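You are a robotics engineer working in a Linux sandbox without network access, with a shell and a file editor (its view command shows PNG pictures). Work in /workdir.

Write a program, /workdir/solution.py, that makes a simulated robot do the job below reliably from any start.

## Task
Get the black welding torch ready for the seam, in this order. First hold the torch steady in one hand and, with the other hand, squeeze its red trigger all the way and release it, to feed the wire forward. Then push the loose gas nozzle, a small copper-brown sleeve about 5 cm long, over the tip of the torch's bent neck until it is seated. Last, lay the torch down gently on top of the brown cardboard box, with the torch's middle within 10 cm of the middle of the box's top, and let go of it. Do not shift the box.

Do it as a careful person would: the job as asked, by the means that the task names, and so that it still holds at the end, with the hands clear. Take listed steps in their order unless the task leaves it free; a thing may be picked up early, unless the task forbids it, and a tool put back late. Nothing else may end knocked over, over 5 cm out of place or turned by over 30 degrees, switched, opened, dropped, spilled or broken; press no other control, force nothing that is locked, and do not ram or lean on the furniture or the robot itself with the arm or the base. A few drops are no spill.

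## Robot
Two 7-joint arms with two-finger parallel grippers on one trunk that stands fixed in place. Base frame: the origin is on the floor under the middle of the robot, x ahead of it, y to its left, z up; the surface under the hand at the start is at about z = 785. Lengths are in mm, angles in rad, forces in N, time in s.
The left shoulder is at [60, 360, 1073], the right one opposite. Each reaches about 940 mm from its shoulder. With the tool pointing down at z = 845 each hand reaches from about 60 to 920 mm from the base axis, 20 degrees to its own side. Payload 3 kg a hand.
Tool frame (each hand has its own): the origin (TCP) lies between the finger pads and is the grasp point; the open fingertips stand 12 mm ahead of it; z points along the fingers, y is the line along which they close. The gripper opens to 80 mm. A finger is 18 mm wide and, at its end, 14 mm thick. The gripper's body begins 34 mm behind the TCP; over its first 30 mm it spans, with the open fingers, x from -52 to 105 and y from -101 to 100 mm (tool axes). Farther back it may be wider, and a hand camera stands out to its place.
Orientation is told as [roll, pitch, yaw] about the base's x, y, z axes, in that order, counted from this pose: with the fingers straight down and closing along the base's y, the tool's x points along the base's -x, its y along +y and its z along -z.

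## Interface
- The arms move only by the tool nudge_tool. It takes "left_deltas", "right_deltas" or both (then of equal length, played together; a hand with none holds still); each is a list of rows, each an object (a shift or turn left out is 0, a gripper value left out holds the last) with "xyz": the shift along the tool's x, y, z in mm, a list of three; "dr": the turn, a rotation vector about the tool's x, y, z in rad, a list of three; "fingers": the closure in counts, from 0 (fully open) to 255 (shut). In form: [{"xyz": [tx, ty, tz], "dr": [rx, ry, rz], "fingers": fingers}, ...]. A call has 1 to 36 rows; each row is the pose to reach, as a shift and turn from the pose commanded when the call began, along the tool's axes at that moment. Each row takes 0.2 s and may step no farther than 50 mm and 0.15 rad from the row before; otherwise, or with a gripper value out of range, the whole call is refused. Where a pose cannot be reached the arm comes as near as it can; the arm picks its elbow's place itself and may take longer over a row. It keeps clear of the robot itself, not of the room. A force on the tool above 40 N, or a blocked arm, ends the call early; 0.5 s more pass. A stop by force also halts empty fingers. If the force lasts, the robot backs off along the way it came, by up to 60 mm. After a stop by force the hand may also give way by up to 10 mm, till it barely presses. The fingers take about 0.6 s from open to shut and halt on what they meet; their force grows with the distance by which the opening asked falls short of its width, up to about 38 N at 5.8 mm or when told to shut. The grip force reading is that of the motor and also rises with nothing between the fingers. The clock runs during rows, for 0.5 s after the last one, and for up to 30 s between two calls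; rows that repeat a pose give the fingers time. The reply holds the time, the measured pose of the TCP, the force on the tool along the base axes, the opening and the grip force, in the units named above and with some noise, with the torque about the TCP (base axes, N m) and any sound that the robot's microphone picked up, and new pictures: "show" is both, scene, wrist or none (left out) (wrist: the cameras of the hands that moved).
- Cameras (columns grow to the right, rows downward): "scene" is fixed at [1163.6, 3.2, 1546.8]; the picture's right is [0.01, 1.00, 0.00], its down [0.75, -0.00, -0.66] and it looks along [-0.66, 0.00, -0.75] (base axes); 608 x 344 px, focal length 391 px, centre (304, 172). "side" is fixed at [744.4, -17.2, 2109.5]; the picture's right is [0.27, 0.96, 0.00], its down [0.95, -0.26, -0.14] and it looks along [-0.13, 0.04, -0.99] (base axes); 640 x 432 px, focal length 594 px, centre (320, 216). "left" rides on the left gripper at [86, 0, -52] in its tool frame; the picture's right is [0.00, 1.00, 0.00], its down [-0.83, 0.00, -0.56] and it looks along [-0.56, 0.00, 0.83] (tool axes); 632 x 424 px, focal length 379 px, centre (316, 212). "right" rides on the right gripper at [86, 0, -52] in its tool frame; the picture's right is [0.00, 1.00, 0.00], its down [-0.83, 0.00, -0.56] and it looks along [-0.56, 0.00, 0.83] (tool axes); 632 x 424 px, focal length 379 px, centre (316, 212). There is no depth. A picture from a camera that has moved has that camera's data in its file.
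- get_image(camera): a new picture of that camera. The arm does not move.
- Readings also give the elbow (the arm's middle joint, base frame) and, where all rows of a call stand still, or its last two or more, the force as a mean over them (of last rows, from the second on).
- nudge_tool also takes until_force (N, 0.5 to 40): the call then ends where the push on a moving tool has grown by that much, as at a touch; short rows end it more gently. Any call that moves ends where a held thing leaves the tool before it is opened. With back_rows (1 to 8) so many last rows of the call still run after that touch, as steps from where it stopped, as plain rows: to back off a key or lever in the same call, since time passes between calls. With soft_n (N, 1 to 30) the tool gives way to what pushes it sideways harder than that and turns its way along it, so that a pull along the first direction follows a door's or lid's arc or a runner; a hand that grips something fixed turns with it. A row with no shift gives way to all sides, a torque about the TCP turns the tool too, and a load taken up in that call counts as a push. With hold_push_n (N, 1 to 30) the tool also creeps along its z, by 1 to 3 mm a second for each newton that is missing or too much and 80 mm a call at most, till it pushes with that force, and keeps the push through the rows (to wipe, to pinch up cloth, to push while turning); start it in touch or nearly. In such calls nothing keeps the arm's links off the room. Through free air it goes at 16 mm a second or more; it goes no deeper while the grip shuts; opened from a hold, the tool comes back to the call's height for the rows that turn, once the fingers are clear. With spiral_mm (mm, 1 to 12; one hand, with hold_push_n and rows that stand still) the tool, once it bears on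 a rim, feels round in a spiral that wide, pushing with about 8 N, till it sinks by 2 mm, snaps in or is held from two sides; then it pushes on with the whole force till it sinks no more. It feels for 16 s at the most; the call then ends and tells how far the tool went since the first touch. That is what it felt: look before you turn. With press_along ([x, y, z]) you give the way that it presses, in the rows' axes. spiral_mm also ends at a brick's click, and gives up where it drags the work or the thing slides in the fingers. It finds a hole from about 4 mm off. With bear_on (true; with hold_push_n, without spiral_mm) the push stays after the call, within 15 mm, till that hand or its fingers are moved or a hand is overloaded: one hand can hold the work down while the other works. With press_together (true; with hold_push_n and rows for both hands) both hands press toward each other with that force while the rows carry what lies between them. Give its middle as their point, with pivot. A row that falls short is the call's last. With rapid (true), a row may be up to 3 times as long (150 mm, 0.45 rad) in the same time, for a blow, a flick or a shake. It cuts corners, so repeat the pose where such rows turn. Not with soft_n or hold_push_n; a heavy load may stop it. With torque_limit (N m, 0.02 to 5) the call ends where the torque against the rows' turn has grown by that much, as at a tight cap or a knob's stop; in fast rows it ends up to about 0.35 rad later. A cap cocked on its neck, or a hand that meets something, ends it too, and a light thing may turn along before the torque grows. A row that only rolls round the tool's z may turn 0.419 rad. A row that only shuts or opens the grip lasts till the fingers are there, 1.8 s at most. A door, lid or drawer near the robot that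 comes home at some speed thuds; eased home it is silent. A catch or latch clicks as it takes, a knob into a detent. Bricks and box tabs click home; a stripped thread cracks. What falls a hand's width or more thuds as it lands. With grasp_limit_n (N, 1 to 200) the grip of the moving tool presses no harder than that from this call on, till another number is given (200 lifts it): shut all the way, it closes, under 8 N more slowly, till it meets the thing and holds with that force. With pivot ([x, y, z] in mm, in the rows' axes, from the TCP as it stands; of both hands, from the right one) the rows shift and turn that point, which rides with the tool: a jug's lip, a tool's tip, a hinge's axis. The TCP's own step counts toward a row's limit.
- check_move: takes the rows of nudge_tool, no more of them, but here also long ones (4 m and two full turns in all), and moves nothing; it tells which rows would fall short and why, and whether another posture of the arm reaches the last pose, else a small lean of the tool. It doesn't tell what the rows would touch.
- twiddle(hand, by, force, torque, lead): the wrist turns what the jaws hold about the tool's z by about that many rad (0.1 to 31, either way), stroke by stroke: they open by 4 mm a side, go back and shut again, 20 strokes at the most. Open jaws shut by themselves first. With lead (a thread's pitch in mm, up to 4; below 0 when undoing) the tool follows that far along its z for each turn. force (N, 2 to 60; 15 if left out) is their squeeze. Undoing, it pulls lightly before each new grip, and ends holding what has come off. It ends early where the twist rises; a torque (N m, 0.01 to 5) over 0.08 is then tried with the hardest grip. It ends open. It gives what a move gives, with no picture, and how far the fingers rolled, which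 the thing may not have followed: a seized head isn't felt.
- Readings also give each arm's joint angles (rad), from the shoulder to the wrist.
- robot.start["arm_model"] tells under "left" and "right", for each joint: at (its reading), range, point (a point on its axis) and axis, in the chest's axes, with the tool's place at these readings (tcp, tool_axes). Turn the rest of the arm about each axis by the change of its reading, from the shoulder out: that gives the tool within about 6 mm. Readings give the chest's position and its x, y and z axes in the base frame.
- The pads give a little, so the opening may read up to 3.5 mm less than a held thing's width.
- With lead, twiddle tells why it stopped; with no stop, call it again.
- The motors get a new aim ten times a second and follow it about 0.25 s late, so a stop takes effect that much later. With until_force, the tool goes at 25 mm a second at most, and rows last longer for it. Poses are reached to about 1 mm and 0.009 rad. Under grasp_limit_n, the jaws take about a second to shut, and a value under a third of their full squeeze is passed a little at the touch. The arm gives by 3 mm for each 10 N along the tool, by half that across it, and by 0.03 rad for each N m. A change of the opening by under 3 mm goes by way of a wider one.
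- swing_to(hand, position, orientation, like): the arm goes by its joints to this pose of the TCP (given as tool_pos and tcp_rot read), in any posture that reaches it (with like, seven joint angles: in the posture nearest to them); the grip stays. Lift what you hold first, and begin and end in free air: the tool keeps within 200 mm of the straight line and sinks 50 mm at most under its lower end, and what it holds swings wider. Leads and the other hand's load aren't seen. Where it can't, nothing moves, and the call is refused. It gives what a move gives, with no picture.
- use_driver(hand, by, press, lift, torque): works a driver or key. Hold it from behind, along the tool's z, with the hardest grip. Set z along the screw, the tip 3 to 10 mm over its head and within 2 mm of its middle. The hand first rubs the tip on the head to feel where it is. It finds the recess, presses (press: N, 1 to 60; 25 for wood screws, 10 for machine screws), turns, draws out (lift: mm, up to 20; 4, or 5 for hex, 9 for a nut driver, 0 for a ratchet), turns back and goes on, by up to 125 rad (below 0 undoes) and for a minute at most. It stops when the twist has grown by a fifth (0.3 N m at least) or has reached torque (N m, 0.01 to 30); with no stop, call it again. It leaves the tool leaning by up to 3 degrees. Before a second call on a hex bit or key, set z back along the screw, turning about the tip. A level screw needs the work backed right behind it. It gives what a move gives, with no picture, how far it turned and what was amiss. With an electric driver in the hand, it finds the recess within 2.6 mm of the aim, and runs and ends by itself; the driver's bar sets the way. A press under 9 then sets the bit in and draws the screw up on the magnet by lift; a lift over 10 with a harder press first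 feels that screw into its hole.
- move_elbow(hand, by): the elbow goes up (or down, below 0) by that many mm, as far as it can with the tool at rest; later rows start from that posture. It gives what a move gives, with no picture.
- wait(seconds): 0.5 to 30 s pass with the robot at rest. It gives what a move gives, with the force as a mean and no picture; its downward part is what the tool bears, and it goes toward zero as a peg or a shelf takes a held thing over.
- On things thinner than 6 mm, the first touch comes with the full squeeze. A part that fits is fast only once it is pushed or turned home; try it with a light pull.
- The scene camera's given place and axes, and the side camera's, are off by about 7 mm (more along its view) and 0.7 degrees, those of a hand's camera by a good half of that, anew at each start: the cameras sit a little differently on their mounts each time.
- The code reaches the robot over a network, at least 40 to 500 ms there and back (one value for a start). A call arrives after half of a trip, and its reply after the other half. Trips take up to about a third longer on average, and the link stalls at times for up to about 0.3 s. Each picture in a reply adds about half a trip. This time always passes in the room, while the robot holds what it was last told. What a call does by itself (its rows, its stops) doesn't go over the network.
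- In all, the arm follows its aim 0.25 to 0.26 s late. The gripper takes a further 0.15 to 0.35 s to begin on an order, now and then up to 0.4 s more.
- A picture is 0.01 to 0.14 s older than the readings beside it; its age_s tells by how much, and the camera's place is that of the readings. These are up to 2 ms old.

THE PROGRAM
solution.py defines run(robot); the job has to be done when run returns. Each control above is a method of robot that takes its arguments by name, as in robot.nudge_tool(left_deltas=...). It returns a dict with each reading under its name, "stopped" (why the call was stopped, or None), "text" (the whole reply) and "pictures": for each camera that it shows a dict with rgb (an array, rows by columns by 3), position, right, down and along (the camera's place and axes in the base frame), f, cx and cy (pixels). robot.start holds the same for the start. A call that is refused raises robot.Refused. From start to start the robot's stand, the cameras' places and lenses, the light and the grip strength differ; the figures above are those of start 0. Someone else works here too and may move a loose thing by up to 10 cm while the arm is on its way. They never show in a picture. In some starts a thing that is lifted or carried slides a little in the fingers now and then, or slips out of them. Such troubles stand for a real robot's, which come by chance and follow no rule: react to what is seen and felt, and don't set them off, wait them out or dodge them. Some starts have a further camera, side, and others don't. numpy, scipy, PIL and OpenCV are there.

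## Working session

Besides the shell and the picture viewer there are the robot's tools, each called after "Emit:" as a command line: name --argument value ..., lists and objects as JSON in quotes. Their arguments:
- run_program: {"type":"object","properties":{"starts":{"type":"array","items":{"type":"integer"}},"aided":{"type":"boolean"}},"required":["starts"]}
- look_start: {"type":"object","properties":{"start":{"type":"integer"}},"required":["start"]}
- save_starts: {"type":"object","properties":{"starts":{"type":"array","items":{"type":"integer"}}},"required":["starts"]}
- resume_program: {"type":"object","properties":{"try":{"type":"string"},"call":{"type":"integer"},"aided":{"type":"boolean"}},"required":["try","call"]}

Start 0 reads:
time_s: 0.0
left_tool_pos: [583.0, 208.3, 1037.5]
left_tcp_rot: [0.0, 0.0, 0.0]
left_force: [-0.7, 0.8, -0.3]
left_ft_torque: [0.03, -0.02, 0.0]
left_gripper_width: 79.7
left_grip_force: 0.0
left_joint angles: [0.194, 0.026, 0.089, 2.128, -0.003, 0.988, 0.284]
left_elbow: [148.3, 336.4, 1384.5]
right_tool_pos: [524.8, -199.2, 1060.5]
right_tcp_rot: [0.0, 0.0, 0.0]
right_force: [-0.2, 0.1, 0.8]
right_ft_torque: [0.0, 0.03, 0.0]
right_gripper_width: 79.8
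right_grip_force: 0.0
right_joint angles: [0.239, -0.154, 0.091, 2.272, 0.016, 1.021, 0.321]
right_elbow: [88.0, -346.5, 1398.2]
chest position: [-0.1, 0.1, 1072.9]
chest axes: [[1.0, -0.0002, 0.0], [0.0002, 1.0, 0.0], [0.0, 0.0, 1.0]]
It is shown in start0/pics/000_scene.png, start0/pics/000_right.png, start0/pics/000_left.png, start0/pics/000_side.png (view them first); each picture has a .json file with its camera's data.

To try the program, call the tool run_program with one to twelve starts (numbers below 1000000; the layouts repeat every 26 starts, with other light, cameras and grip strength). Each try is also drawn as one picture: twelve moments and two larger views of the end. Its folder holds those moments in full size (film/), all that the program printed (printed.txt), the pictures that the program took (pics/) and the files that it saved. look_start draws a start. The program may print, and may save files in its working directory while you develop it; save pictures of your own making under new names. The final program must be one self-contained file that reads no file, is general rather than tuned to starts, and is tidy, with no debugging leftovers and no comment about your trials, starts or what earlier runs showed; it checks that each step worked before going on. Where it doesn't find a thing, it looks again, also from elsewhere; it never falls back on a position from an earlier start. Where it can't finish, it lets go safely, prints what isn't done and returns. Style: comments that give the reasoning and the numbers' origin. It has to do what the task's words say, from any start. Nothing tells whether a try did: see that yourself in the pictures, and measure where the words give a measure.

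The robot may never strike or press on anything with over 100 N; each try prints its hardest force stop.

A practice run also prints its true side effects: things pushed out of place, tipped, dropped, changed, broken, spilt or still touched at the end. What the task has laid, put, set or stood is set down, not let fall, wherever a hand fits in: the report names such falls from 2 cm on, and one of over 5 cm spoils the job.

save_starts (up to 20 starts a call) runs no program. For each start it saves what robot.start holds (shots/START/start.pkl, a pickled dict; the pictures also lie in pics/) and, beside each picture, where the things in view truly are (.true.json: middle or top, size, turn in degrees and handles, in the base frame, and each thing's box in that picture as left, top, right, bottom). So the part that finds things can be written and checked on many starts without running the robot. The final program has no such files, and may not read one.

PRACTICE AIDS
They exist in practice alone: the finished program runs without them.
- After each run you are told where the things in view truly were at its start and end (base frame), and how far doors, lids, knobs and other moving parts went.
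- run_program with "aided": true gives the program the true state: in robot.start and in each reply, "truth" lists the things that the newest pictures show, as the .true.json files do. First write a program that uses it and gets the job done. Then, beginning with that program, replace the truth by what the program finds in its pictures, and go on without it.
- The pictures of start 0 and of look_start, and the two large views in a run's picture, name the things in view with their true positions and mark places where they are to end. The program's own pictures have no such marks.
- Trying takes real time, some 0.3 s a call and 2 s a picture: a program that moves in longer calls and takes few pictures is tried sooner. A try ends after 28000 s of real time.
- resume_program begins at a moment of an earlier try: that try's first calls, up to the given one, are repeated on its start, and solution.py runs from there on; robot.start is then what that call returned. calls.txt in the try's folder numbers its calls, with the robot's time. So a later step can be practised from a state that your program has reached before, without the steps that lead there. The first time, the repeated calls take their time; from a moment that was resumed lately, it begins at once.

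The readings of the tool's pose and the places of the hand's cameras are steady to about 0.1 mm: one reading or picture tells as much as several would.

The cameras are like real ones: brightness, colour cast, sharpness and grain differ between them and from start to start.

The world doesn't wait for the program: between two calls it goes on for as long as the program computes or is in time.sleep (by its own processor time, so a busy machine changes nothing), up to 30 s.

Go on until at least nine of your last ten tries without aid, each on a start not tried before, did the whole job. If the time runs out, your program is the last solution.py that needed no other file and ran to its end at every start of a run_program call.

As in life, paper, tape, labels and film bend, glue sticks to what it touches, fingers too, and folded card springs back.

```bash
cd /workdir; ls -laR . | head -60; cat start0/pics/*.json; nproc; python3 -V
```

```text
.:
total 16
drwxr-xr-x  4 agent agent 4096 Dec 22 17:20 .
drwxr-xr-x 22 root  root  4096 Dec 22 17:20 ..
drwxr-xr-x  2 agent agent 4096 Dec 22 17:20 pics
drwxr-xr-x  3 agent agent 4096 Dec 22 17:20 start0

./pics:
total 8
drwxr-xr-x 2 agent agent 4096 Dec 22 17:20 .
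drwxr-xr-x 4 agent agent 4096 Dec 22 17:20 ..

./start0:
total 12
drwxr-xr-x 3 agent agent 4096 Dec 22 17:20 .
drwxr-xr-x 4 agent agent 4096 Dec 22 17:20 ..
drwxr-xr-x 2 agent agent 4096 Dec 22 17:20 pics

./start0/pics:
total 1348
drwxr-xr-x 2 agent agent   4096 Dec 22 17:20 .
drwxr-xr-x 3 agent agent   4096 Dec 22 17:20 ..
-rw-r--r-- 1 agent agent    193 Jan  1  1970 000_left.json
-rw-r--r-- 1 agent agent 299123 Jan  1  1970 000_left.png
-rw-r--r-- 1 agent agent    194 Jan  1  1970 000_right.json
-rw-r--r-- 1 agent agent 327803 Jan  1  1970 000_right.png
-rw-r--r-- 1 agent agent    190 Jan  1  1970 000_scene.json
-rw-r--r-- 1 agent agent 296044 Jan  1  1970 000_scene.png
-rw-r--r-- 1 agent agent    194 Jan  1  1970 000_side.json
-rw-r--r-- 1 agent agent 419923 Jan  1  1970 000_side.png
{"position": [496.6, 208.0, 1089.1], "right": [-0.0005, 1.0, 0.0001], "down": [0.8266, 0.0003, 0.5628], "along": [0.5628, 0.0003, -0.8266], "f": 378.9, "cx": 316.0, "cy": 212.0, "age_s": 0.106}{"position": [438.3, -199.1, 1112.5], "right": [-0.0005, 1.0, 0.0003], "down": [0.8266, 0.0002, 0.5628], "along": [0.5628, 0.0005, -0.8266], "f": 378.9, "cx": 316.0, "cy": 212.0, "age_s": 0.118}{"position": [1163.6, 3.2, 1546.8], "right": [0.0061, 1.0, 0.0], "down": [0.7538, -0.0046, -0.6571], "along": [-0.6571, 0.004, -0.7538], "f": 391.4, "cx": 304.0, "cy": 172.0, "age_s": 0.101}{"position": [744.4, -17.2, 2109.5], "right": [0.2666, 0.9638, 0.0], "down": [0.9545, -0.264, -0.1385], "along": [-0.1335, 0.0369, -0.9904], "f": 593.5, "cx": 320.0, "cy": 216.0, "age_s": 0.111}2
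Python 3.13.15
```

View /workdir/start0/pics/000_scene.png

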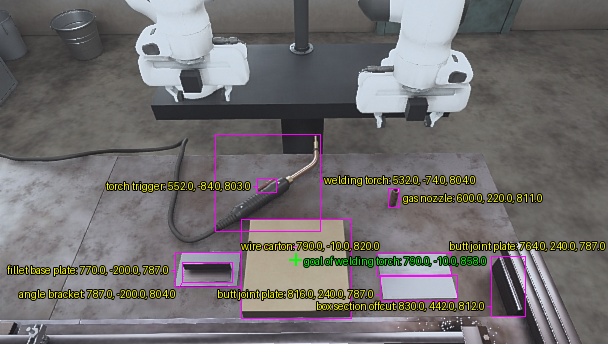

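View /workdir/start0/pics/000_side.png

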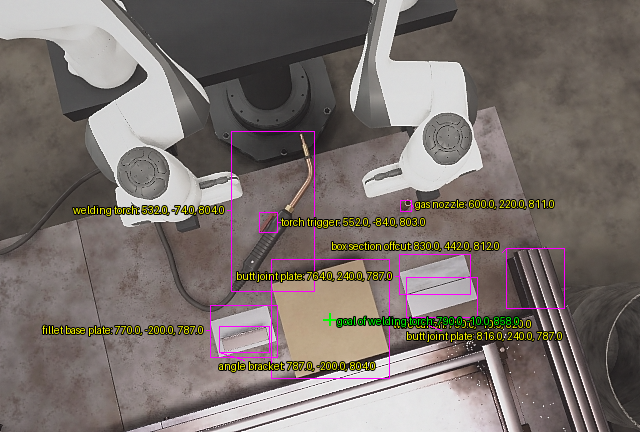

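View /workdir/start0/pics/000_left.png

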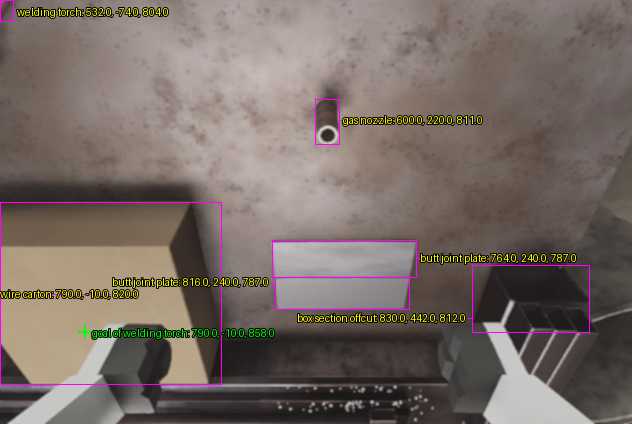

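View /workdir/start0/pics/000_right.png

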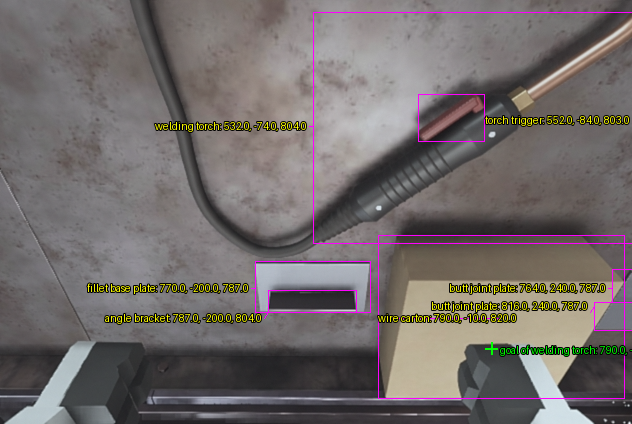

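Emit:
save_starts --starts '[0,1,2,3,4,5,6,7,8,9,10,11,12]'

```text
shots/0: start.pkl, pics/000_scene.true.json, pics/000_right.true.json, pics/000_left.true.json, pics/000_side.true.json
shots/1: start.pkl, pics/000_scene.true.json, pics/000_right.true.json, pics/000_left.true.json, pics/000_side.true.json
shots/2: start.pkl, pics/000_scene.true.json, pics/000_right.true.json, pics/000_left.true.json, pics/000_side.true.json
shots/3: start.pkl, pics/000_scene.true.json, pics/000_right.true.json, pics/000_left.true.json, pics/000_side.true.json
shots/4: start.pkl, pics/000_scene.true.json, pics/000_right.true.json, pics/000_left.true.json, pics/000_side.true.json
shots/5: start.pkl, pics/000_scene.true.json, pics/000_right.true.json, pics/000_left.true.json, pics/000_side.true.json
shots/6: start.pkl, pics/000_scene.true.json, pics/000_right.true.json, pics/000_left.true.json, pics/000_side.true.json
shots/7: start.pkl, pics/000_scene.true.json, pics/000_right.true.json, pics/000_left.true.json, pics/000_side.true.json
shots/8: start.pkl, pics/000_scene.true.json, pics/000_right.true.json, pics/000_left.true.json, pics/000_side.true.json
shots/9: start.pkl, pics/000_scene.true.json, pics/000_right.true.json, pics/000_left.true.json, pics/000_side.true.json
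shots/10: start.pkl, pics/000_scene.true.json, pics/000_right.true.json, pics/000_left.true.json, pics/000_side.true.json
shots/11: start.pkl, pics/000_scene.true.json, pics/000_right.true.json, pics/000_left.true.json, pics/000_side.true.json
shots/12: start.pkl, pics/000_scene.true.json, pics/000_right.true.json, pics/000_left.true.json, pics/000_side.true.json
```

```bash
cd /workdir; ls shots/0 shots/0/pics; cat shots/0/pics/000_scene.true.json; echo; python3 -c "
import pickle
d=pickle.load(open('shots/0/start.pkl','rb'))
for k,v in d.items():
    if k=='pictures':
        for c,p in v.items(): print(c,{a:(b if a!='rgb' else b.shape) for a,b in p.items()})
    else: print(k,repr(v))
"; pip list 2>/dev/null
```

```text
shots/0:
pics
start.pkl

shots/0/pics:
000_left.json
000_left.png
000_left.true.json
000_right.json
000_right.png
000_right.true.json
000_scene.json
000_scene.png
000_scene.true.json
000_side.json
000_side.png
000_side.true.json
{"time_s": 0.0, "things": [{"name": "welding torch", "centre": [532.0, -74.0, 804.0], "size": [247.0, 37.0, 299.0], "yaw": -90.0, "tilt": 90, "foot_top_z": [783.0, 824.0], "box": [215, 134, 320, 231]}, {"name": "torch trigger", "centre": [552.0, -84.0, 803.0], "handles": [[557.0, -98.0, 803.0]], "moves": "turns", "axis": [0.01, 0.01, 1.0], "pivot": [542.0, -65.0, 803.0], "now": -0.0, "shut_open": [0.0, 8.0], "box": [257, 178, 276, 192]}, {"name": "wire carton", "centre": [790.0, -10.0, 820.0], "size": [200.0, 200.0, 70.0], "yaw": -90.0, "tilt": 0, "foot_top_z": [785.0, 855.0], "box": [241, 219, 351, 318]}, {"name": "gas nozzle", "centre": [600.0, 220.0, 811.0], "size": [19.0, 19.0, 53.0], "yaw": -90.0, "tilt": 0, "foot_top_z": [785.0, 838.0], "box": [388, 188, 399, 207]}, {"name": "butt joint plate", "centre": [764.0, 240.0,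 787.0], "size": [150.0, 50.0, 4.0], "yaw": -90.0, "tilt": 0, "foot_top_z": [785.0, 789.0], "box": [377, 253, 451, 276]}, {"name": "butt joint plate", "centre": [816.0, 240.0, 787.0], "size": [150.0, 50.0, 4.0], "yaw": -90.0, "tilt": 0, "foot_top_z": [785.0, 789.0], "box": [380, 275, 457, 300]}, {"name": "angle bracket", "centre": [787.0, -200.0, 804.0], "size": [100.0, 30.0, 30.0], "yaw": -90.0, "tilt": 0, "foot_top_z": [789.0, 819.0], "box": [182, 262, 232, 282]}, {"name": "fillet base plate", "centre": [770.0, -200.0, 787.0], "size": [130.0, 80.0, 4.0], "yaw": -90.0, "tilt": 0, "foot_top_z": [785.0, 789.0], "box": [175, 252, 241, 287]}, {"name": "box section offcut", "centre": [830.0, 442.0, 812.0], "size": [110.0, 80.0, 55.0], "yaw": 0.0, "tilt": 0, "foot_top_z": [785.0, 840.0], "box": [491, 256, 525, 316]}]}
stopped None
text 'time_s: 0.0\nleft_tool_pos: [583.0, 208.3, 1037.5]\nleft_tcp_rot: [0.0, 0.0, 0.0]\nleft_force: [-0.7, 0.8, -0.3]\nleft_ft_torque: [0.03, -0.02, 0.0]\nleft_gripper_width: 79.7\nleft_grip_force: 0.0\nleft_joint angles: [0.194, 0.026, 0.089, 2.128, -0.003, 0.988, 0.284]\nleft_elbow: [148.3, 336.4, 1384.5]\nright_tool_pos: [524.8, -199.2, 1060.5]\nright_tcp_rot: [0.0, 0.0, 0.0]\nright_force: [-0.2, 0.1, 0.8]\nright_ft_torque: [0.0, 0.03, 0.0]\nright_gripper_width: 79.8\nright_grip_force: 0.0\nright_joint angles: [0.239, -0.154, 0.091, 2.272, 0.016, 1.021, 0.321]\nright_elbow: [88.0, -346.5, 1398.2]\nchest position: [-0.1, 0.1, 1072.9]\nchest axes: [[1.0, -0.0002, 0.0], [0.0002, 1.0, 0.0], [0.0, 0.0, 1.0]]'
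time_s 0.0
left_tool_pos [583.0, 208.3, 1037.5]
left_tcp_rot [0.0, 0.0, 0.0]
left_force [-0.7, 0.8, -0.3]
left_ft_torque [0.03, -0.02, 0.0]
left_gripper_width 79.7
left_grip_force 0.0
left_joint angles [0.194, 0.026, 0.089, 2.128, -0.003, 0.988, 0.284]
left_elbow [148.3, 336.4, 1384.5]
right_tool_pos [524.8, -199.2, 1060.5]
right_tcp_rot [0.0, 0.0, 0.0]
right_force [-0.2, 0.1, 0.8]
right_ft_torque [0.0, 0.03, 0.0]
right_gripper_width 79.8
right_grip_force 0.0
right_joint angles [0.239, -0.154, 0.091, 2.272, 0.016, 1.021, 0.321]
right_elbow [88.0, -346.5, 1398.2]
chest position [-0.1, 0.1, 1072.9]
chest axes [[1.0, -0.0002, 0.0], [0.0002, 1.0, 0.0], [0.0, 0.0, 1.0]]
scene {'position': array([1163.6,    3.2, 1546.8]), 'right': array([0.0061, 1.    , 0.    ]), 'down': array([ 0.7538, -0.0046, -0.6571]), 'along': array([-0.6571,  0.004 , -0.7538]), 'f': 391.4, 'cx': 304.0, 'cy': 172.0, 'age_s': 0.101, 'rgb': (344, 608, 3)}
right {'position': array([ 438.3, -199.1, 1112.5]), 'right': array([-5.e-04,  1.e+00,  3.e-04]), 'down': array([8.266e-01, 2.000e-04, 5.628e-01]), 'along': array([ 5.628e-01,  5.000e-04, -8.266e-01]), 'f': 378.9, 'cx': 316.0, 'cy': 212.0, 'age_s': 0.118, 'rgb': (424, 632, 3)}
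left {'position': array([ 496.6,  208. , 1089.1]), 'right': array([-5.e-04,  1.e+00,  1.e-04]), 'down': array([8.266e-01, 3.000e-04, 5.628e-01]), 'along': array([ 5.628e-01,  3.000e-04, -8.266e-01]), 'f': 378.9, 'cx': 316.0, 'cy': 212.0, 'age_s': 0.106, 'rgb': (424, 632, 3)}
side {'position': array([ 744.4,  -17.2, 2109.5]), 'right': array([0.2666, 0.9638, 0.    ]), 'down': array([ 0.9545, -0.264 , -0.1385]), 'along': array([-0.1335,  0.0369, -0.9904]), 'f': 593.5, 'cx': 320.0, 'cy': 216.0, 'age_s': 0.111, 'rgb': (432, 640, 3)}
arm_model {'left': {'at': [0.1946, 0.02566, 0.08814, 2.12738, -0.00279, 0.98873, 0.28397], 'range': [[-2.86234, 2.86234], [-1.72788, 1.72788], [-2.86234, 2.86234], [0.10472, 3.03687], [-2.86234, 2.86234], [-0.57596, 3.12414], [-3.64774, 2.07694]], 'point': [[60.0, 360.0, 0.0], [60.0, 360.0, 0.0], [68.0, 358.4, 315.9], [147.2, 335.4, 313.8], [498.6, 233.0, 171.5], [498.6, 233.0, 171.5], [583.1, 208.3, 64.5]], 'axis': [[0.0, 0.0, -1.0], [0.1933, 0.9811, 0.0], [-0.0252, 0.005, -0.9997], [0.279, 0.9603, -0.0023], [-0.8017, 0.2342, 0.5499], [0.2804, 0.9599, 0.0], [0.0001, -0.0001, 1.0]], 'slides': [False, False, False, False, False, False, False], 'tcp': [583.1, 208.3, -35.5], 'tool_axes': [[-1.0, 0.0002, 0.0001], [0.0002, 1.0, 0.0001], [-0.0001, 0.0001, -1.0]]}, 'right': {'at': [0.23981, -0.15341, 0.09058, 2.27312, 0.01623, 1.02137, 0.32114], 'range': [[-2.86234, 2.86234], [-1.72788, 1.72788], [-2.86234, 2.86234], [0.10472, 3.03687], [-2.86234, 2.86234], [-0.57596, 3.12414], [-3.64774, 2.07694]], 'point': [[60.0, -360.0, 0.0], [60.0, -360.0, 0.0], [13.1, -371.5, 312.3], [90.2, -344.9, 324.8], [441.4, -226.8, 194.6], [441.4, -226.8, 194.6], [524.9, -199.0, 87.6]], 'axis': [[0.0, 0.0, 1.0], [-0.2375, 0.9714, 0.0], [-0.1484, -0.0363, 0.9883], [-0.3234, 0.9462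, -0.0138], [0.8092, 0.269, -0.5223], [-0.3154, 0.949, 0.0], [-0.0001, 0.0, -1.0]], 'slides': [False, False, False, False, False, False, False], 'tcp': [524.9, -199.0, -12.4], 'tool_axes': [[-1.0, 0.0003, 0.0001], [0.0003, 1.0, 0.0], [-0.0001, 0.0, -1.0]]}}
```

Emit:
save_starts --starts '[13,14,15,16,17,18,19,20,21,22,23,24,25]'

```text
shots/13: start.pkl, pics/000_scene.true.json, pics/000_right.true.json, pics/000_left.true.json, pics/000_side.true.json
shots/14: start.pkl, pics/000_scene.true.json, pics/000_right.true.json, pics/000_left.true.json, pics/000_side.true.json
shots/15: start.pkl, pics/000_scene.true.json, pics/000_right.true.json, pics/000_left.true.json, pics/000_side.true.json
shots/16: start.pkl, pics/000_scene.true.json, pics/000_right.true.json, pics/000_left.true.json, pics/000_side.true.json
shots/17: start.pkl, pics/000_scene.true.json, pics/000_right.true.json, pics/000_left.true.json, pics/000_side.true.json
shots/18: start.pkl, pics/000_scene.true.json, pics/000_right.true.json, pics/000_left.true.json, pics/000_side.true.json
shots/19: start.pkl, pics/000_scene.true.json, pics/000_right.true.json, pics/000_left.true.json, pics/000_side.true.json
shots/20: start.pkl, pics/000_scene.true.json, pics/000_right.true.json, pics/000_left.true.json, pics/000_side.true.json
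shots/21: start.pkl, pics/000_scene.true.json, pics/000_right.true.json, pics/000_left.true.json, pics/000_side.true.json
shots/22: start.pkl, pics/000_scene.true.json, pics/000_right.true.json, pics/000_left.true.json, pics/000_side.true.json
shots/23: start.pkl, pics/000_scene.true.json, pics/000_right.true.json, pics/000_left.true.json, pics/000_side.true.json
shots/24: start.pkl, pics/000_scene.true.json, pics/000_right.true.json, pics/000_left.true.json, pics/000_side.true.json
shots/25: start.pkl, pics/000_scene.true.json, pics/000_right.true.json, pics/000_left.true.json, pics/000_side.true.json
```

```bash
cd /workdir; python3 -m pip list 2>/dev/null; python3 -c "
import json,glob,pickle
for s in range(26):
    try: t=json.load(open(f'shots/{s}/pics/000_scene.true.json'))
    except Exception as e: print(s,e); continue
    d=pickle.load(open(f'shots/{s}/start.pkl','rb'))
    print(s, list(d['pictures']), d['left_tool_pos'], d['right_tool_pos'], d['chest position'], d['pictures']['scene']['position'], d['pictures']['scene']['f'],d['pictures']['scene']['rgb'].shape)
    for th in t['things']:
        if th['name'] in ('welding torch','gas nozzle','wire carton'): print('    ',th['name'],th['centre'],th['size'],th['yaw'],th['tilt'],th['foot_top_z'])
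        if th['name']=='torch trigger': print('    ',th['name'],th['centre'],th['handles'],th['axis'],th['pivot'])
"
```

```text
0 ['scene', 'right', 'left', 'side'] [583.0, 208.3, 1037.5] [524.8, -199.2, 1060.5] [-0.1, 0.1, 1072.9] [1163.6    3.2 1546.8] 391.4 (344, 608, 3)
     welding torch [532.0, -74.0, 804.0] [247.0, 37.0, 299.0] -90.0 90 [783.0, 824.0]
     torch trigger [552.0, -84.0, 803.0] [[557.0, -98.0, 803.0]] [0.01, 0.01, 1.0] [542.0, -65.0, 803.0]
     wire carton [790.0, -10.0, 820.0] [200.0, 200.0, 70.0] -90.0 0 [785.0, 855.0]
     gas nozzle [600.0, 220.0, 811.0] [19.0, 19.0, 53.0] -90.0 0 [785.0, 838.0]
1 ['scene', 'right', 'left', 'side'] [600.8, 159.1, 1122.1] [615.5, -306.3, 1060.3] [0.1, -0.1, 1073.0] [1617.5 -450.6 1522.3] 472.6 (344, 608, 3)
     welding torch [581.0, -124.0, 804.0] [247.0, 37.0, 299.0] -90.0 90 [783.0, 824.0]
     torch trigger [602.0, -134.0, 803.0] [[607.0, -148.0, 803.0]] [0.01, 0.01, 1.0] [592.0, -115.0, 803.0]
     wire carton [840.0, -60.0, 820.0] [200.0, 200.0, 70.0] -90.0 0 [785.0, 855.0]
     gas nozzle [650.0, 170.0, 811.0] [19.0, 19.0, 53.0] -90.0 0 [785.0, 838.0]
2 ['scene', 'right', 'left', 'side'] [617.4, 214.6, 1064.6] [422.9, -307.1, 1023.9] [-0.0, 0.1, 1073.1] [1036.8 -435.2 1521.1] 345.5 (344, 608, 3)
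     welding torch [531.0, -174.0, 804.0] [247.0, 37.0, 299.0] -90.0 90 [783.0, 824.0]
     torch trigger [551.0, -184.0, 803.0] [[557.0, -198.0, 803.0]] [0.01, 0.01, 1.0] [542.0, -165.0, 803.0]
     wire carton [790.0, -110.0, 820.0] [200.0, 200.0, 70.0] -90.0 0 [785.0, 855.0]
     gas nozzle [600.0, 120.0, 811.0] [19.0, 19.0, 53.0] -90.0 0 [785.0, 838.0]
3 ['scene', 'right', 'left', 'side'] [575.3, 232.5, 1025.6] [593.3, -332.5, 1015.6] [0.1, 0.3, 1072.9] [1138.1  -84.8 1596.9] 390.3 (344, 608, 3)
     welding torch [532.0, -124.0, 804.0] [247.0, 37.0, 299.0] -90.0 90 [783.0, 824.0]
     torch trigger [552.0, -134.0, 803.0] [[557.0, -148.0, 803.0]] [0.01, 0.01, 1.0] [542.0, -115.0, 803.0]
     wire carton [790.0, -60.0, 820.0] [200.0, 200.0, 70.0] -90.0 0 [785.0, 855.0]
     gas nozzle [600.0, 170.0, 811.0] [19.0, 19.0, 53.0] -90.0 0 [785.0, 838.0]
4 ['scene', 'right', 'left', 'side'] [570.5, 316.2, 1018.0] [590.4, -301.4, 1060.8] [-0.1, 0.0, 1073.0] [1181.3  132.4 1521.2] 419.2 (344, 608, 3)
     welding torch [532.0, -74.0, 804.0] [247.0, 37.0, 299.0] -90.0 90 [783.0, 824.0]
     torch trigger [552.0, -84.0, 803.0] [[557.0, -98.0, 803.0]] [0.01, 0.01, 1.0] [542.0, -65.0, 803.0]
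     wire carton [790.0, -10.0, 820.0] [200.0, 200.0, 70.0] -90.0 0 [785.0, 855.0]
     gas nozzle [600.0, 220.0, 811.0] [19.0, 19.0, 53.0] -90.0 0 [785.0, 838.0]
5 ['scene', 'right', 'left', 'side'] [490.3, 217.6, 1109.8] [526.7, -296.3, 1028.4] [0.1, -0.2, 1073.0] [1095.1 -558.8 1913.4] 472.6 (344, 608, 3)
     welding torch [582.0, -124.0, 804.0] [247.0, 37.0, 299.0] -90.0 90 [783.0, 824.0]
     torch trigger [602.0, -134.0, 803.0] [[607.0, -148.0, 803.0]] [0.01, 0.01, 1.0] [592.0, -115.0, 803.0]
     wire carton [840.0, -60.0, 820.0] [200.0, 200.0, 70.0] -90.0 0 [785.0, 855.0]
     gas nozzle [650.0, 170.0, 811.0] [19.0, 19.0, 53.0] -90.0 0 [785.0, 838.0]
6 ['scene', 'right', 'left', 'side'] [534.4, 88.8, 1027.0] [536.5, -343.6, 1064.3] [-0.1, 0.1, 1072.8] [1292.6 -294.9 1388.6] 445.6 (344, 608, 3)
     welding torch [531.0, -174.0, 804.0] [247.0, 37.0, 299.0] -90.0 90 [783.0, 824.0]
     torch trigger [551.0, -184.0, 803.0] [[557.0, -198.0, 803.0]] [0.01, 0.01, 1.0] [542.0, -165.0, 803.0]
     wire carton [790.0, -110.0, 820.0] [200.0, 200.0, 70.0] -90.0 0 [785.0, 855.0]
     gas nozzle [600.0, 120.0, 811.0] [19.0, 19.0, 53.0] -90.0 0 [785.0, 838.0]
7 ['scene', 'right', 'left', 'side'] [616.4, 171.0, 1091.2] [566.3, -227.9, 1061.4] [-0.1, 0.0, 1073.0] [ 839.5 -666.6 1399.4] 472.6 (344, 608, 3)
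     welding torch [531.0, -124.0, 804.0] [247.0, 37.0, 299.0] -90.0 90 [783.0, 824.0]
     torch trigger [552.0, -134.0, 803.0] [[557.0, -148.0, 803.0]] [0.01, 0.01, 1.0] [542.0, -115.0, 803.0]
     wire carton [790.0, -60.0, 820.0] [200.0, 200.0, 70.0] -90.0 0 [785.0, 855.0]
     gas nozzle [600.0, 170.0, 811.0] [19.0, 19.0, 53.0] -90.0 0 [785.0, 838.0]
8 ['scene', 'right', 'left', 'side'] [624.6, 207.5, 1079.1] [543.5, -170.6, 1039.2] [0.1, -0.0, 1072.9] [ 218.6  587.6 1361.2] 472.6 (344, 608, 3)
     welding torch [532.0, -74.0, 804.0] [247.0, 37.0, 299.0] -90.0 90 [783.0, 824.0]
     torch trigger [552.0, -84.0, 803.0] [[557.0, -98.0, 803.0]] [0.01, 0.01, 1.0] [542.0, -65.0, 803.0]
     wire carton [790.0, -10.0, 820.0] [200.0, 200.0, 70.0] -90.0 0 [785.0, 855.0]
     gas nozzle [600.0, 220.0, 811.0] [19.0, 19.0, 53.0] -90.0 0 [785.0, 838.0]
9 ['scene', 'right', 'left', 'side'] [510.5, 127.6, 1029.2] [589.7, -245.0, 1106.6] [-0.1, -0.0, 1072.9] [1312.1 -136.9 1429.9] 417.5 (344, 608, 3)
     welding torch [581.0, -124.0, 804.0] [247.0, 37.0, 299.0] -90.0 90 [783.0, 824.0]
     torch trigger [602.0, -134.0, 803.0] [[607.0, -148.0, 803.0]] [0.01, 0.01, 1.0] [592.0, -115.0, 803.0]
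     wire carton [840.0, -60.0, 820.0] [200.0, 200.0, 70.0] -90.0 0 [785.0, 855.0]
     gas nozzle [650.0, 170.0, 811.0] [19.0, 19.0, 53.0] -90.0 0 [785.0, 838.0]
10 ['scene', 'right', 'left', 'side'] [573.4, 123.7, 1037.3] [561.2, -314.6, 1014.5] [-0.1, -0.0, 1073.0] [1299.5 -251.7 1371.6] 443.4 (344, 608, 3)
     welding torch [531.0, -174.0, 804.0] [247.0, 37.0, 299.0] -90.0 90 [783.0, 824.0]
     torch trigger [551.0, -184.0, 803.0] [[557.0, -198.0, 803.0]] [0.01, 0.01, 1.0] [542.0, -165.0, 803.0]
     wire carton [790.0, -110.0, 820.0] [200.0, 200.0, 70.0] -90.0 0 [785.0, 855.0]
     gas nozzle [600.0, 120.0, 811.0] [19.0, 19.0, 53.0] -90.0 0 [785.0, 838.0]
11 ['scene', 'right', 'left', 'side'] [555.9, 260.1, 1088.8] [454.6, -281.3, 1015.3] [0.1, 0.0, 1073.0] [1308.9    8.4 1352.8] 450.7 (344, 608, 3)
     welding torch [531.0, -124.0, 804.0] [247.0, 37.0, 299.0] -90.0 90 [783.0, 824.0]
     torch trigger [552.0, -134.0, 803.0] [[557.0, -148.0, 803.0]] [0.01, 0.01, 1.0] [542.0, -115.0, 803.0]
     wire carton [790.0, -60.0, 820.0] [200.0, 200.0, 70.0] -90.0 0 [785.0, 855.0]
     gas nozzle [600.0, 170.0, 811.0] [19.0, 19.0, 53.0] -90.0 0 [785.0, 838.0]
12 ['scene', 'right', 'left', 'side'] [571.1, 319.4, 1054.8] [557.5, -213.1, 1023.0] [-0.2, -0.1, 1073.0] [1101.8   60.7 1580.4] 375.5 (344, 608, 3)
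     welding torch [532.0, -74.0, 804.0] [247.0, 37.0, 299.0] -90.0 90 [783.0, 824.0]
     torch trigger [552.0, -84.0, 803.0] [[557.0, -98.0, 803.0]] [0.01, 0.01, 1.0] [542.0, -65.0, 803.0]
     wire carton [790.0, -10.0, 820.0] [200.0, 200.0, 70.0] -90.0 0 [785.0, 855.0]
     gas nozzle [600.0, 220.0, 811.0] [19.0, 19.0, 53.0] -90.0 0 [785.0, 838.0]
13 ['scene', 'right', 'left', 'side'] [615.7, 228.6, 1098.2] [530.0, -225.1, 1065.7] [-0.0, 0.0, 1073.0] [1011.5 -366.8 1586.1] 336.4 (344, 608, 3)
     welding torch [582.0, -124.0, 804.0] [247.0, 37.0, 299.0] -90.0 90 [783.0, 824.0]
     torch trigger [602.0, -134.0, 803.0] [[607.0, -148.0, 803.0]] [0.01, 0.01, 1.0] [592.0, -115.0, 803.0]
     wire carton [840.0, -60.0, 820.0] [200.0, 200.0, 70.0] -90.0 0 [785.0, 855.0]
     gas nozzle [650.0, 170.0, 811.0] [19.0, 19.0, 53.0] -90.0 0 [785.0, 838.0]
14 ['scene', 'right', 'left', 'side'] [595.9, 97.9, 1117.6] [558.7, -352.6, 1065.2] [-0.0, -0.1, 1072.9] [1217.8 -454.7 1403.5] 436.2 (344, 608, 3)
     welding torch [532.0, -174.0, 804.0] [247.0, 37.0, 299.0] -90.0 90 [783.0, 824.0]
     torch trigger [552.0, -184.0, 803.0] [[557.0, -198.0, 803.0]] [0.01, 0.01, 1.0] [542.0, -165.0, 803.0]
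     wire carton [790.0, -110.0, 820.0] [200.0, 200.0, 70.0] -90.0 0 [785.0, 855.0]
     gas nozzle [600.0, 120.0, 811.0] [19.0, 19.0, 53.0] -90.0 0 [785.0, 838.0]
15 ['scene', 'right', 'left', 'side'] [593.0, 202.4, 1080.0] [535.8, -312.0, 1095.8] [0.1, -0.0, 1072.9] [1264.7 -323.4 1393.1] 424.9 (344, 608, 3)
     welding torch [532.0, -124.0, 804.0] [247.0, 37.0, 299.0] -90.0 90 [783.0, 824.0]
     torch trigger [552.0, -134.0, 803.0] [[557.0, -148.0, 803.0]] [0.01, 0.01, 1.0] [542.0, -115.0, 803.0]
     wire carton [790.0, -60.0, 820.0] [200.0, 200.0, 70.0] -90.0 0 [785.0, 855.0]
     gas nozzle [600.0, 170.0, 811.0] [19.0, 19.0, 53.0] -90.0 0 [785.0, 838.0]
16 ['scene', 'right', 'left', 'side'] [459.0, 250.5, 1056.4] [653.6, -215.5, 1045.3] [-0.2, -0.1, 1073.4] [ 775.8  610.1 1475.6] 472.6 (344, 608, 3)
     welding torch [532.0, -74.0, 804.0] [247.0, 37.0, 299.0] -90.0 90 [783.0, 824.0]
     torch trigger [552.0, -84.0, 803.0] [[557.0, -98.0, 803.0]] [0.01, 0.01, 1.0] [542.0, -65.0, 803.0]
     wire carton [790.0, -10.0, 820.0] [200.0, 200.0, 70.0] -90.0 0 [785.0, 855.0]
     gas nozzle [600.0, 220.0, 811.0] [19.0, 19.0, 53.0] -90.0 0 [785.0, 838.0]
17 ['scene', 'right', 'left', 'side'] [500.2, 212.6, 1037.9] [577.2, -269.0, 1106.0] [-0.1, -0.0, 1073.0] [1154.6 -235.5 1570.7] 382.2 (344, 608, 3)
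     welding torch [581.0, -124.0, 804.0] [247.0, 37.0, 299.0] -90.0 90 [783.0, 824.0]
     torch trigger [602.0, -134.0, 803.0] [[607.0, -148.0, 803.0]] [0.01, 0.01, 1.0] [592.0, -115.0, 803.0]
     wire carton [840.0, -60.0, 820.0] [200.0, 200.0, 70.0] -90.0 0 [785.0, 855.0]
     gas nozzle [650.0, 170.0, 811.0] [19.0, 19.0, 53.0] -90.0 0 [785.0, 838.0]
18 ['scene', 'right', 'left', 'side'] [623.0, 207.9, 1036.2] [463.1, -333.6, 1047.7] [0.1, -0.0, 1073.0] [ 902.7 -457.4 1610.8] 347.5 (344, 608, 3)
     welding torch [532.0, -174.0, 804.0] [247.0, 37.0, 299.0] -90.0 90 [783.0, 824.0]
     torch trigger [552.0, -184.0, 803.0] [[557.0, -198.0, 803.0]] [0.01, 0.01, 1.0] [542.0, -165.0, 803.0]
     wire carton [790.0, -110.0, 820.0] [200.0, 200.0, 70.0] -90.0 0 [785.0, 855.0]
     gas nozzle [600.0, 120.0, 811.0] [19.0, 19.0, 53.0] -90.0 0 [785.0, 838.0]
19 ['scene', 'right', 'left', 'side'] [593.2, 270.4, 1044.3] [590.4, -235.4, 1022.1] [0.2, -0.3, 1073.0] [1194.9    5.5 1497.8] 393.6 (344, 608, 3)
     welding torch [531.0, -124.0, 804.0] [247.0, 37.0, 299.0] -90.0 90 [783.0, 824.0]
     torch trigger [552.0, -134.0, 803.0] [[557.0, -148.0, 803.0]] [0.01, 0.01, 1.0] [542.0, -115.0, 803.0]
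     wire carton [790.0, -60.0, 820.0] [200.0, 200.0, 70.0] -90.0 0 [785.0, 855.0]
     gas nozzle [600.0, 170.0, 811.0] [19.0, 19.0, 53.0] -90.0 0 [785.0, 838.0]
20 ['scene', 'right', 'left', 'side'] [633.1, 270.3, 1073.0] [579.2, -283.3, 1118.9] [-0.1, -0.0, 1073.0] [1157.5 -162.8 1549.2] 374.9 (344, 608, 3)
     welding torch [532.0, -74.0, 804.0] [247.0, 37.0, 299.0] -90.0 90 [783.0, 824.0]
     torch trigger [552.0, -84.0, 803.0] [[557.0, -98.0, 803.0]] [0.01, 0.01, 1.0] [542.0, -65.0, 803.0]
     wire carton [790.0, -10.0, 820.0] [200.0, 200.0, 70.0] -90.0 0 [785.0, 855.0]
     gas nozzle [600.0, 220.0, 811.0] [19.0, 19.0, 53.0] -90.0 0 [785.0, 838.0]
21 ['scene', 'right', 'left', 'side'] [649.6, 200.7, 1050.7] [583.4, -235.7, 1069.2] [-0.0, 0.0, 1073.2] [1521.9  -98.8 1732.8] 472.6 (344, 608, 3)
     welding torch [581.0, -124.0, 804.0] [247.0, 37.0, 299.0] -90.0 90 [783.0, 824.0]
     torch trigger [602.0, -134.0, 803.0] [[607.0, -148.0, 803.0]] [0.01, 0.01, 1.0] [592.0, -115.0, 803.0]
     wire carton [840.0, -60.0, 820.0] [200.0, 200.0, 70.0] -90.0 0 [785.0, 855.0]
     gas nozzle [650.0, 170.0, 811.0] [19.0, 19.0, 53.0] -90.0 0 [785.0, 838.0]
22 ['scene', 'right', 'left', 'side'] [533.4, 186.6, 1103.5] [514.4, -333.7, 1067.8] [0.1, 0.1, 1072.9] [ 889.4 -487.5 1612.8] 360.3 (344, 608, 3)
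     welding torch [531.0, -174.0, 804.0] [247.0, 37.0, 299.0] -90.0 90 [783.0, 824.0]
     torch trigger [551.0, -184.0, 803.0] [[557.0, -198.0, 803.0]] [0.01, 0.01, 1.0] [542.0, -165.0, 803.0]
     wire carton [790.0, -110.0, 820.0] [200.0, 200.0, 70.0] -90.0 0 [785.0, 855.0]
     gas nozzle [600.0, 120.0, 811.0] [19.0, 19.0, 53.0] -90.0 0 [785.0, 838.0]
23 ['scene', 'right', 'left', 'side'] [572.1, 255.8, 1089.3] [541.6, -260.5, 1038.1] [0.0, -0.1, 1073.1] [ 916.7  495.9 1501.5] 472.6 (344, 608, 3)
     welding torch [531.0, -124.0, 804.0] [247.0, 37.0, 299.0] -90.0 90 [783.0, 824.0]
     torch trigger [552.0, -134.0, 803.0] [[557.0, -148.0, 803.0]] [0.01, 0.01, 1.0] [542.0, -115.0, 803.0]
     wire carton [790.0, -60.0, 820.0] [200.0, 200.0, 70.0] -90.0 0 [785.0, 855.0]
     gas nozzle [600.0, 170.0, 811.0] [19.0, 19.0, 53.0] -90.0 0 [785.0, 838.0]
24 ['scene', 'right', 'left', 'side'] [487.3, 213.8, 1083.9] [624.4, -254.8, 1046.3] [-0.0, -0.1, 1073.1] [1071.8 -202.1 1616.6] 398.5 (344, 608, 3)
     welding torch [532.0, -74.0, 804.0] [247.0, 37.0, 299.0] -90.0 90 [783.0, 824.0]
     torch trigger [552.0, -84.0, 803.0] [[557.0, -98.0, 803.0]] [0.01, 0.01, 1.0] [542.0, -65.0, 803.0]
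     wire carton [790.0, -10.0, 820.0] [200.0, 200.0, 70.0] -90.0 0 [785.0, 855.0]
     gas nozzle [600.0, 220.0, 811.0] [19.0, 19.0, 53.0] -90.0 0 [785.0, 838.0]
25 ['scene', 'right', 'left', 'side'] [608.4, 224.8, 1024.6] [459.0, -234.8, 1070.0] [0.1, 0.1, 1073.1] [ 994.5  511.4 1466.3] 472.6 (344, 608, 3)
     welding torch [581.0, -124.0, 804.0] [247.0, 37.0, 299.0] -90.0 90 [783.0, 824.0]
     torch trigger [602.0, -134.0, 803.0] [[607.0, -148.0, 803.0]] [0.01, 0.01, 1.0] [592.0, -115.0, 803.0]
     wire carton [840.0, -60.0, 820.0] [200.0, 200.0, 70.0] -90.0 0 [785.0, 855.0]
     gas nozzle [650.0, 170.0, 811.0] [19.0, 19.0, 53.0] -90.0 0 [785.0, 838.0]
```

```bash
cd /workdir; mkdir -p dev; cat > dev/mont.py <<'E'
import pickle,numpy as np,cv2,sys
from PIL import Image
def mont(ims,cols,scale=1):
    h=max(i.shape[0] for i in ims);w=max(i.shape[1] for i in ims)
    rows=(len(ims)+cols-1)//cols
    M=np.zeros((rows*h,cols*w,3),np.uint8)
    for k,i in enumerate(ims):
        M[k//cols*h:k//cols*h+i.shape[0],k%cols*w:k%cols*w+i.shape[1]]=i
    if scale!=1: M=cv2.resize(M,None,fx=scale,fy=scale,interpolation=cv2.INTER_AREA if scale<1 else cv2.INTER_CUBIC)
    return M
if __name__=='__main__':
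    for cam in ['scene','right','left']:
        ims=[pickle.load(open(f'shots/{s}/start.pkl','rb'))['pictures'][cam]['rgb'] for s in range(12)]
        Image.fromarray(mont(ims,3)).save(f'dev/m_{cam}.png')
E
python3 dev/mont.py; python3 -c "
import pickle
for s in range(26):
    d=pickle.load(open(f'shots/{s}/start.pkl','rb'))
    print(s,[ (c,p['f'],p['cx'],p['cy'],p['rgb'].shape) for c,p in d['pictures'].items() if c in('left','right')], d['pictures']['left']['position']-d['left_tool_pos'], d['pictures']['left']['along'])
"
```

```text
0 [('right', 378.9, 316.0, 212.0, (424, 632, 3)), ('left', 378.9, 316.0, 212.0, (424, 632, 3))] [-86.4  -0.3  51.6] [ 5.628e-01  3.000e-04 -8.266e-01]
1 [('right', 378.9, 316.0, 212.0, (424, 632, 3)), ('left', 378.9, 316.0, 212.0, (424, 632, 3))] [-86.7  -0.1  51.6] [ 5.620e-01 -2.000e-04 -8.271e-01]
2 [('right', 378.9, 316.0, 212.0, (424, 632, 3)), ('left', 378.9, 316.0, 212.0, (424, 632, 3))] [-86.1   0.3  51.8] [ 0.5624  0.001  -0.8269]
3 [('right', 378.9, 316.0, 212.0, (424, 632, 3)), ('left', 378.9, 316.0, 212.0, (424, 632, 3))] [-86.6  -0.1  51.8] [ 5.625e-01  5.000e-04 -8.268e-01]
4 [('right', 378.9, 316.0, 212.0, (424, 632, 3)), ('left', 378.9, 316.0, 212.0, (424, 632, 3))] [-86.3  -0.4  51.3] [ 5.619e-01  2.000e-04 -8.272e-01]
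5 [('right', 378.9, 316.0, 212.0, (424, 632, 3)), ('left', 378.9, 316.0, 212.0, (424, 632, 3))] [-86.3   0.   51.4] [ 5.629e-01  3.000e-04 -8.266e-01]
6 [('right', 378.9, 316.0, 212.0, (424, 632, 3)), ('left', 378.9, 316.0, 212.0, (424, 632, 3))] [-85.9  -0.1  51.7] [ 5.624e-01  7.000e-04 -8.269e-01]
7 [('right', 378.9, 316.0, 212.0, (424, 632, 3)), ('left', 378.9, 316.0, 212.0, (424, 632, 3))] [-86.5   0.6  51.8] [ 0.5615 -0.0015 -0.8274]
8 [('right', 378.9, 316.0, 212.0, (424, 632, 3)), ('left', 378.9, 316.0, 212.0, (424, 632, 3))] [-86.8   0.   51.5] [ 0.5611 -0.0012 -0.8277]
9 [('right', 378.9, 316.0, 212.0, (424, 632, 3)), ('left', 378.9, 316.0, 212.0, (424, 632, 3))] [-86.3   0.   51.5] [ 5.623e-01 -3.000e-04 -8.270e-01]
10 [('right', 378.9, 316.0, 212.0, (424, 632, 3)), ('left', 378.9, 316.0, 212.0, (424, 632, 3))] [-88.6   0.1  50.3] [ 5.612e-01  2.000e-04 -8.276e-01]
11 [('right', 378.9, 316.0, 212.0, (424, 632, 3)), ('left', 378.9, 316.0, 212.0, (424, 632, 3))] [-86.2  -0.1  51.6] [ 0.5632 -0.0024 -0.8264]
12 [('right', 378.9, 316.0, 212.0, (424, 632, 3)), ('left', 378.9, 316.0, 212.0, (424, 632, 3))] [-86.6  -0.1  51.7] [ 0.562   0.0009 -0.8271]
13 [('right', 378.9, 316.0, 212.0, (424, 632, 3)), ('left', 378.9, 316.0, 212.0, (424, 632, 3))] [-86.3   0.5  51.7] [ 5.628e-01 -2.000e-04 -8.266e-01]
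14 [('right', 378.9, 316.0, 212.0, (424, 632, 3)), ('left', 378.9, 316.0, 212.0, (424, 632, 3))] [-86.3   0.1  51.6] [ 0.5629 -0.0018 -0.8266]
15 [('right', 378.9, 316.0, 212.0, (424, 632, 3)), ('left', 378.9, 316.0, 212.0, (424, 632, 3))] [-86.7  -0.6  51.5] [ 5.614e-01 -4.000e-04 -8.276e-01]
16 [('right', 378.9, 316.0, 212.0, (424, 632, 3)), ('left', 378.9, 316.0, 212.0, (424, 632, 3))] [-86.6   0.3  51.6] [ 0.563  -0.0011 -0.8264]
17 [('right', 378.9, 316.0, 212.0, (424, 632, 3)), ('left', 378.9, 316.0, 212.0, (424, 632, 3))] [-86.5   0.2  51.9] [ 5.610e-01 -5.000e-04 -8.278e-01]
18 [('right', 378.9, 316.0, 212.0, (424, 632, 3)), ('left', 378.9, 316.0, 212.0, (424, 632, 3))] [-86.3   0.1  51.5] [ 0.5622 -0.0015 -0.827 ]
19 [('right', 378.9, 316.0, 212.0, (424, 632, 3)), ('left', 378.9, 316.0, 212.0, (424, 632, 3))] [-86.7  -0.1  51.9] [ 0.5621 -0.0018 -0.8271]
20 [('right', 378.9, 316.0, 212.0, (424, 632, 3)), ('left', 378.9, 316.0, 212.0, (424, 632, 3))] [-86.3  -0.1  51.6] [ 0.5619  0.0013 -0.8273]
21 [('right', 378.9, 316.0, 212.0, (424, 632, 3)), ('left', 378.9, 316.0, 212.0, (424, 632, 3))] [-86.4   0.3  51.6] [ 5.622e-01 -3.000e-04 -8.270e-01]
22 [('right', 378.9, 316.0, 212.0, (424, 632, 3)), ('left', 378.9, 316.0, 212.0, (424, 632, 3))] [-86.1  -0.1  51.6] [ 5.620e-01 -7.000e-04 -8.271e-01]
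23 [('right', 378.9, 316.0, 212.0, (424, 632, 3)), ('left', 378.9, 316.0, 212.0, (424, 632, 3))] [-86.4  -0.1  51.6] [ 5.627e-01 -4.000e-04 -8.268e-01]
24 [('right', 378.9, 316.0, 212.0, (424, 632, 3)), ('left', 378.9, 316.0, 212.0, (424, 632, 3))] [-86.4   0.   51.5] [ 5.635e-01  7.000e-04 -8.261e-01]
25 [('right', 378.9, 316.0, 212.0, (424, 632, 3)), ('left', 378.9, 316.0, 212.0, (424, 632, 3))] [-86.5  -0.1  51.4] [ 0.5622  0.001  -0.827 ]
```

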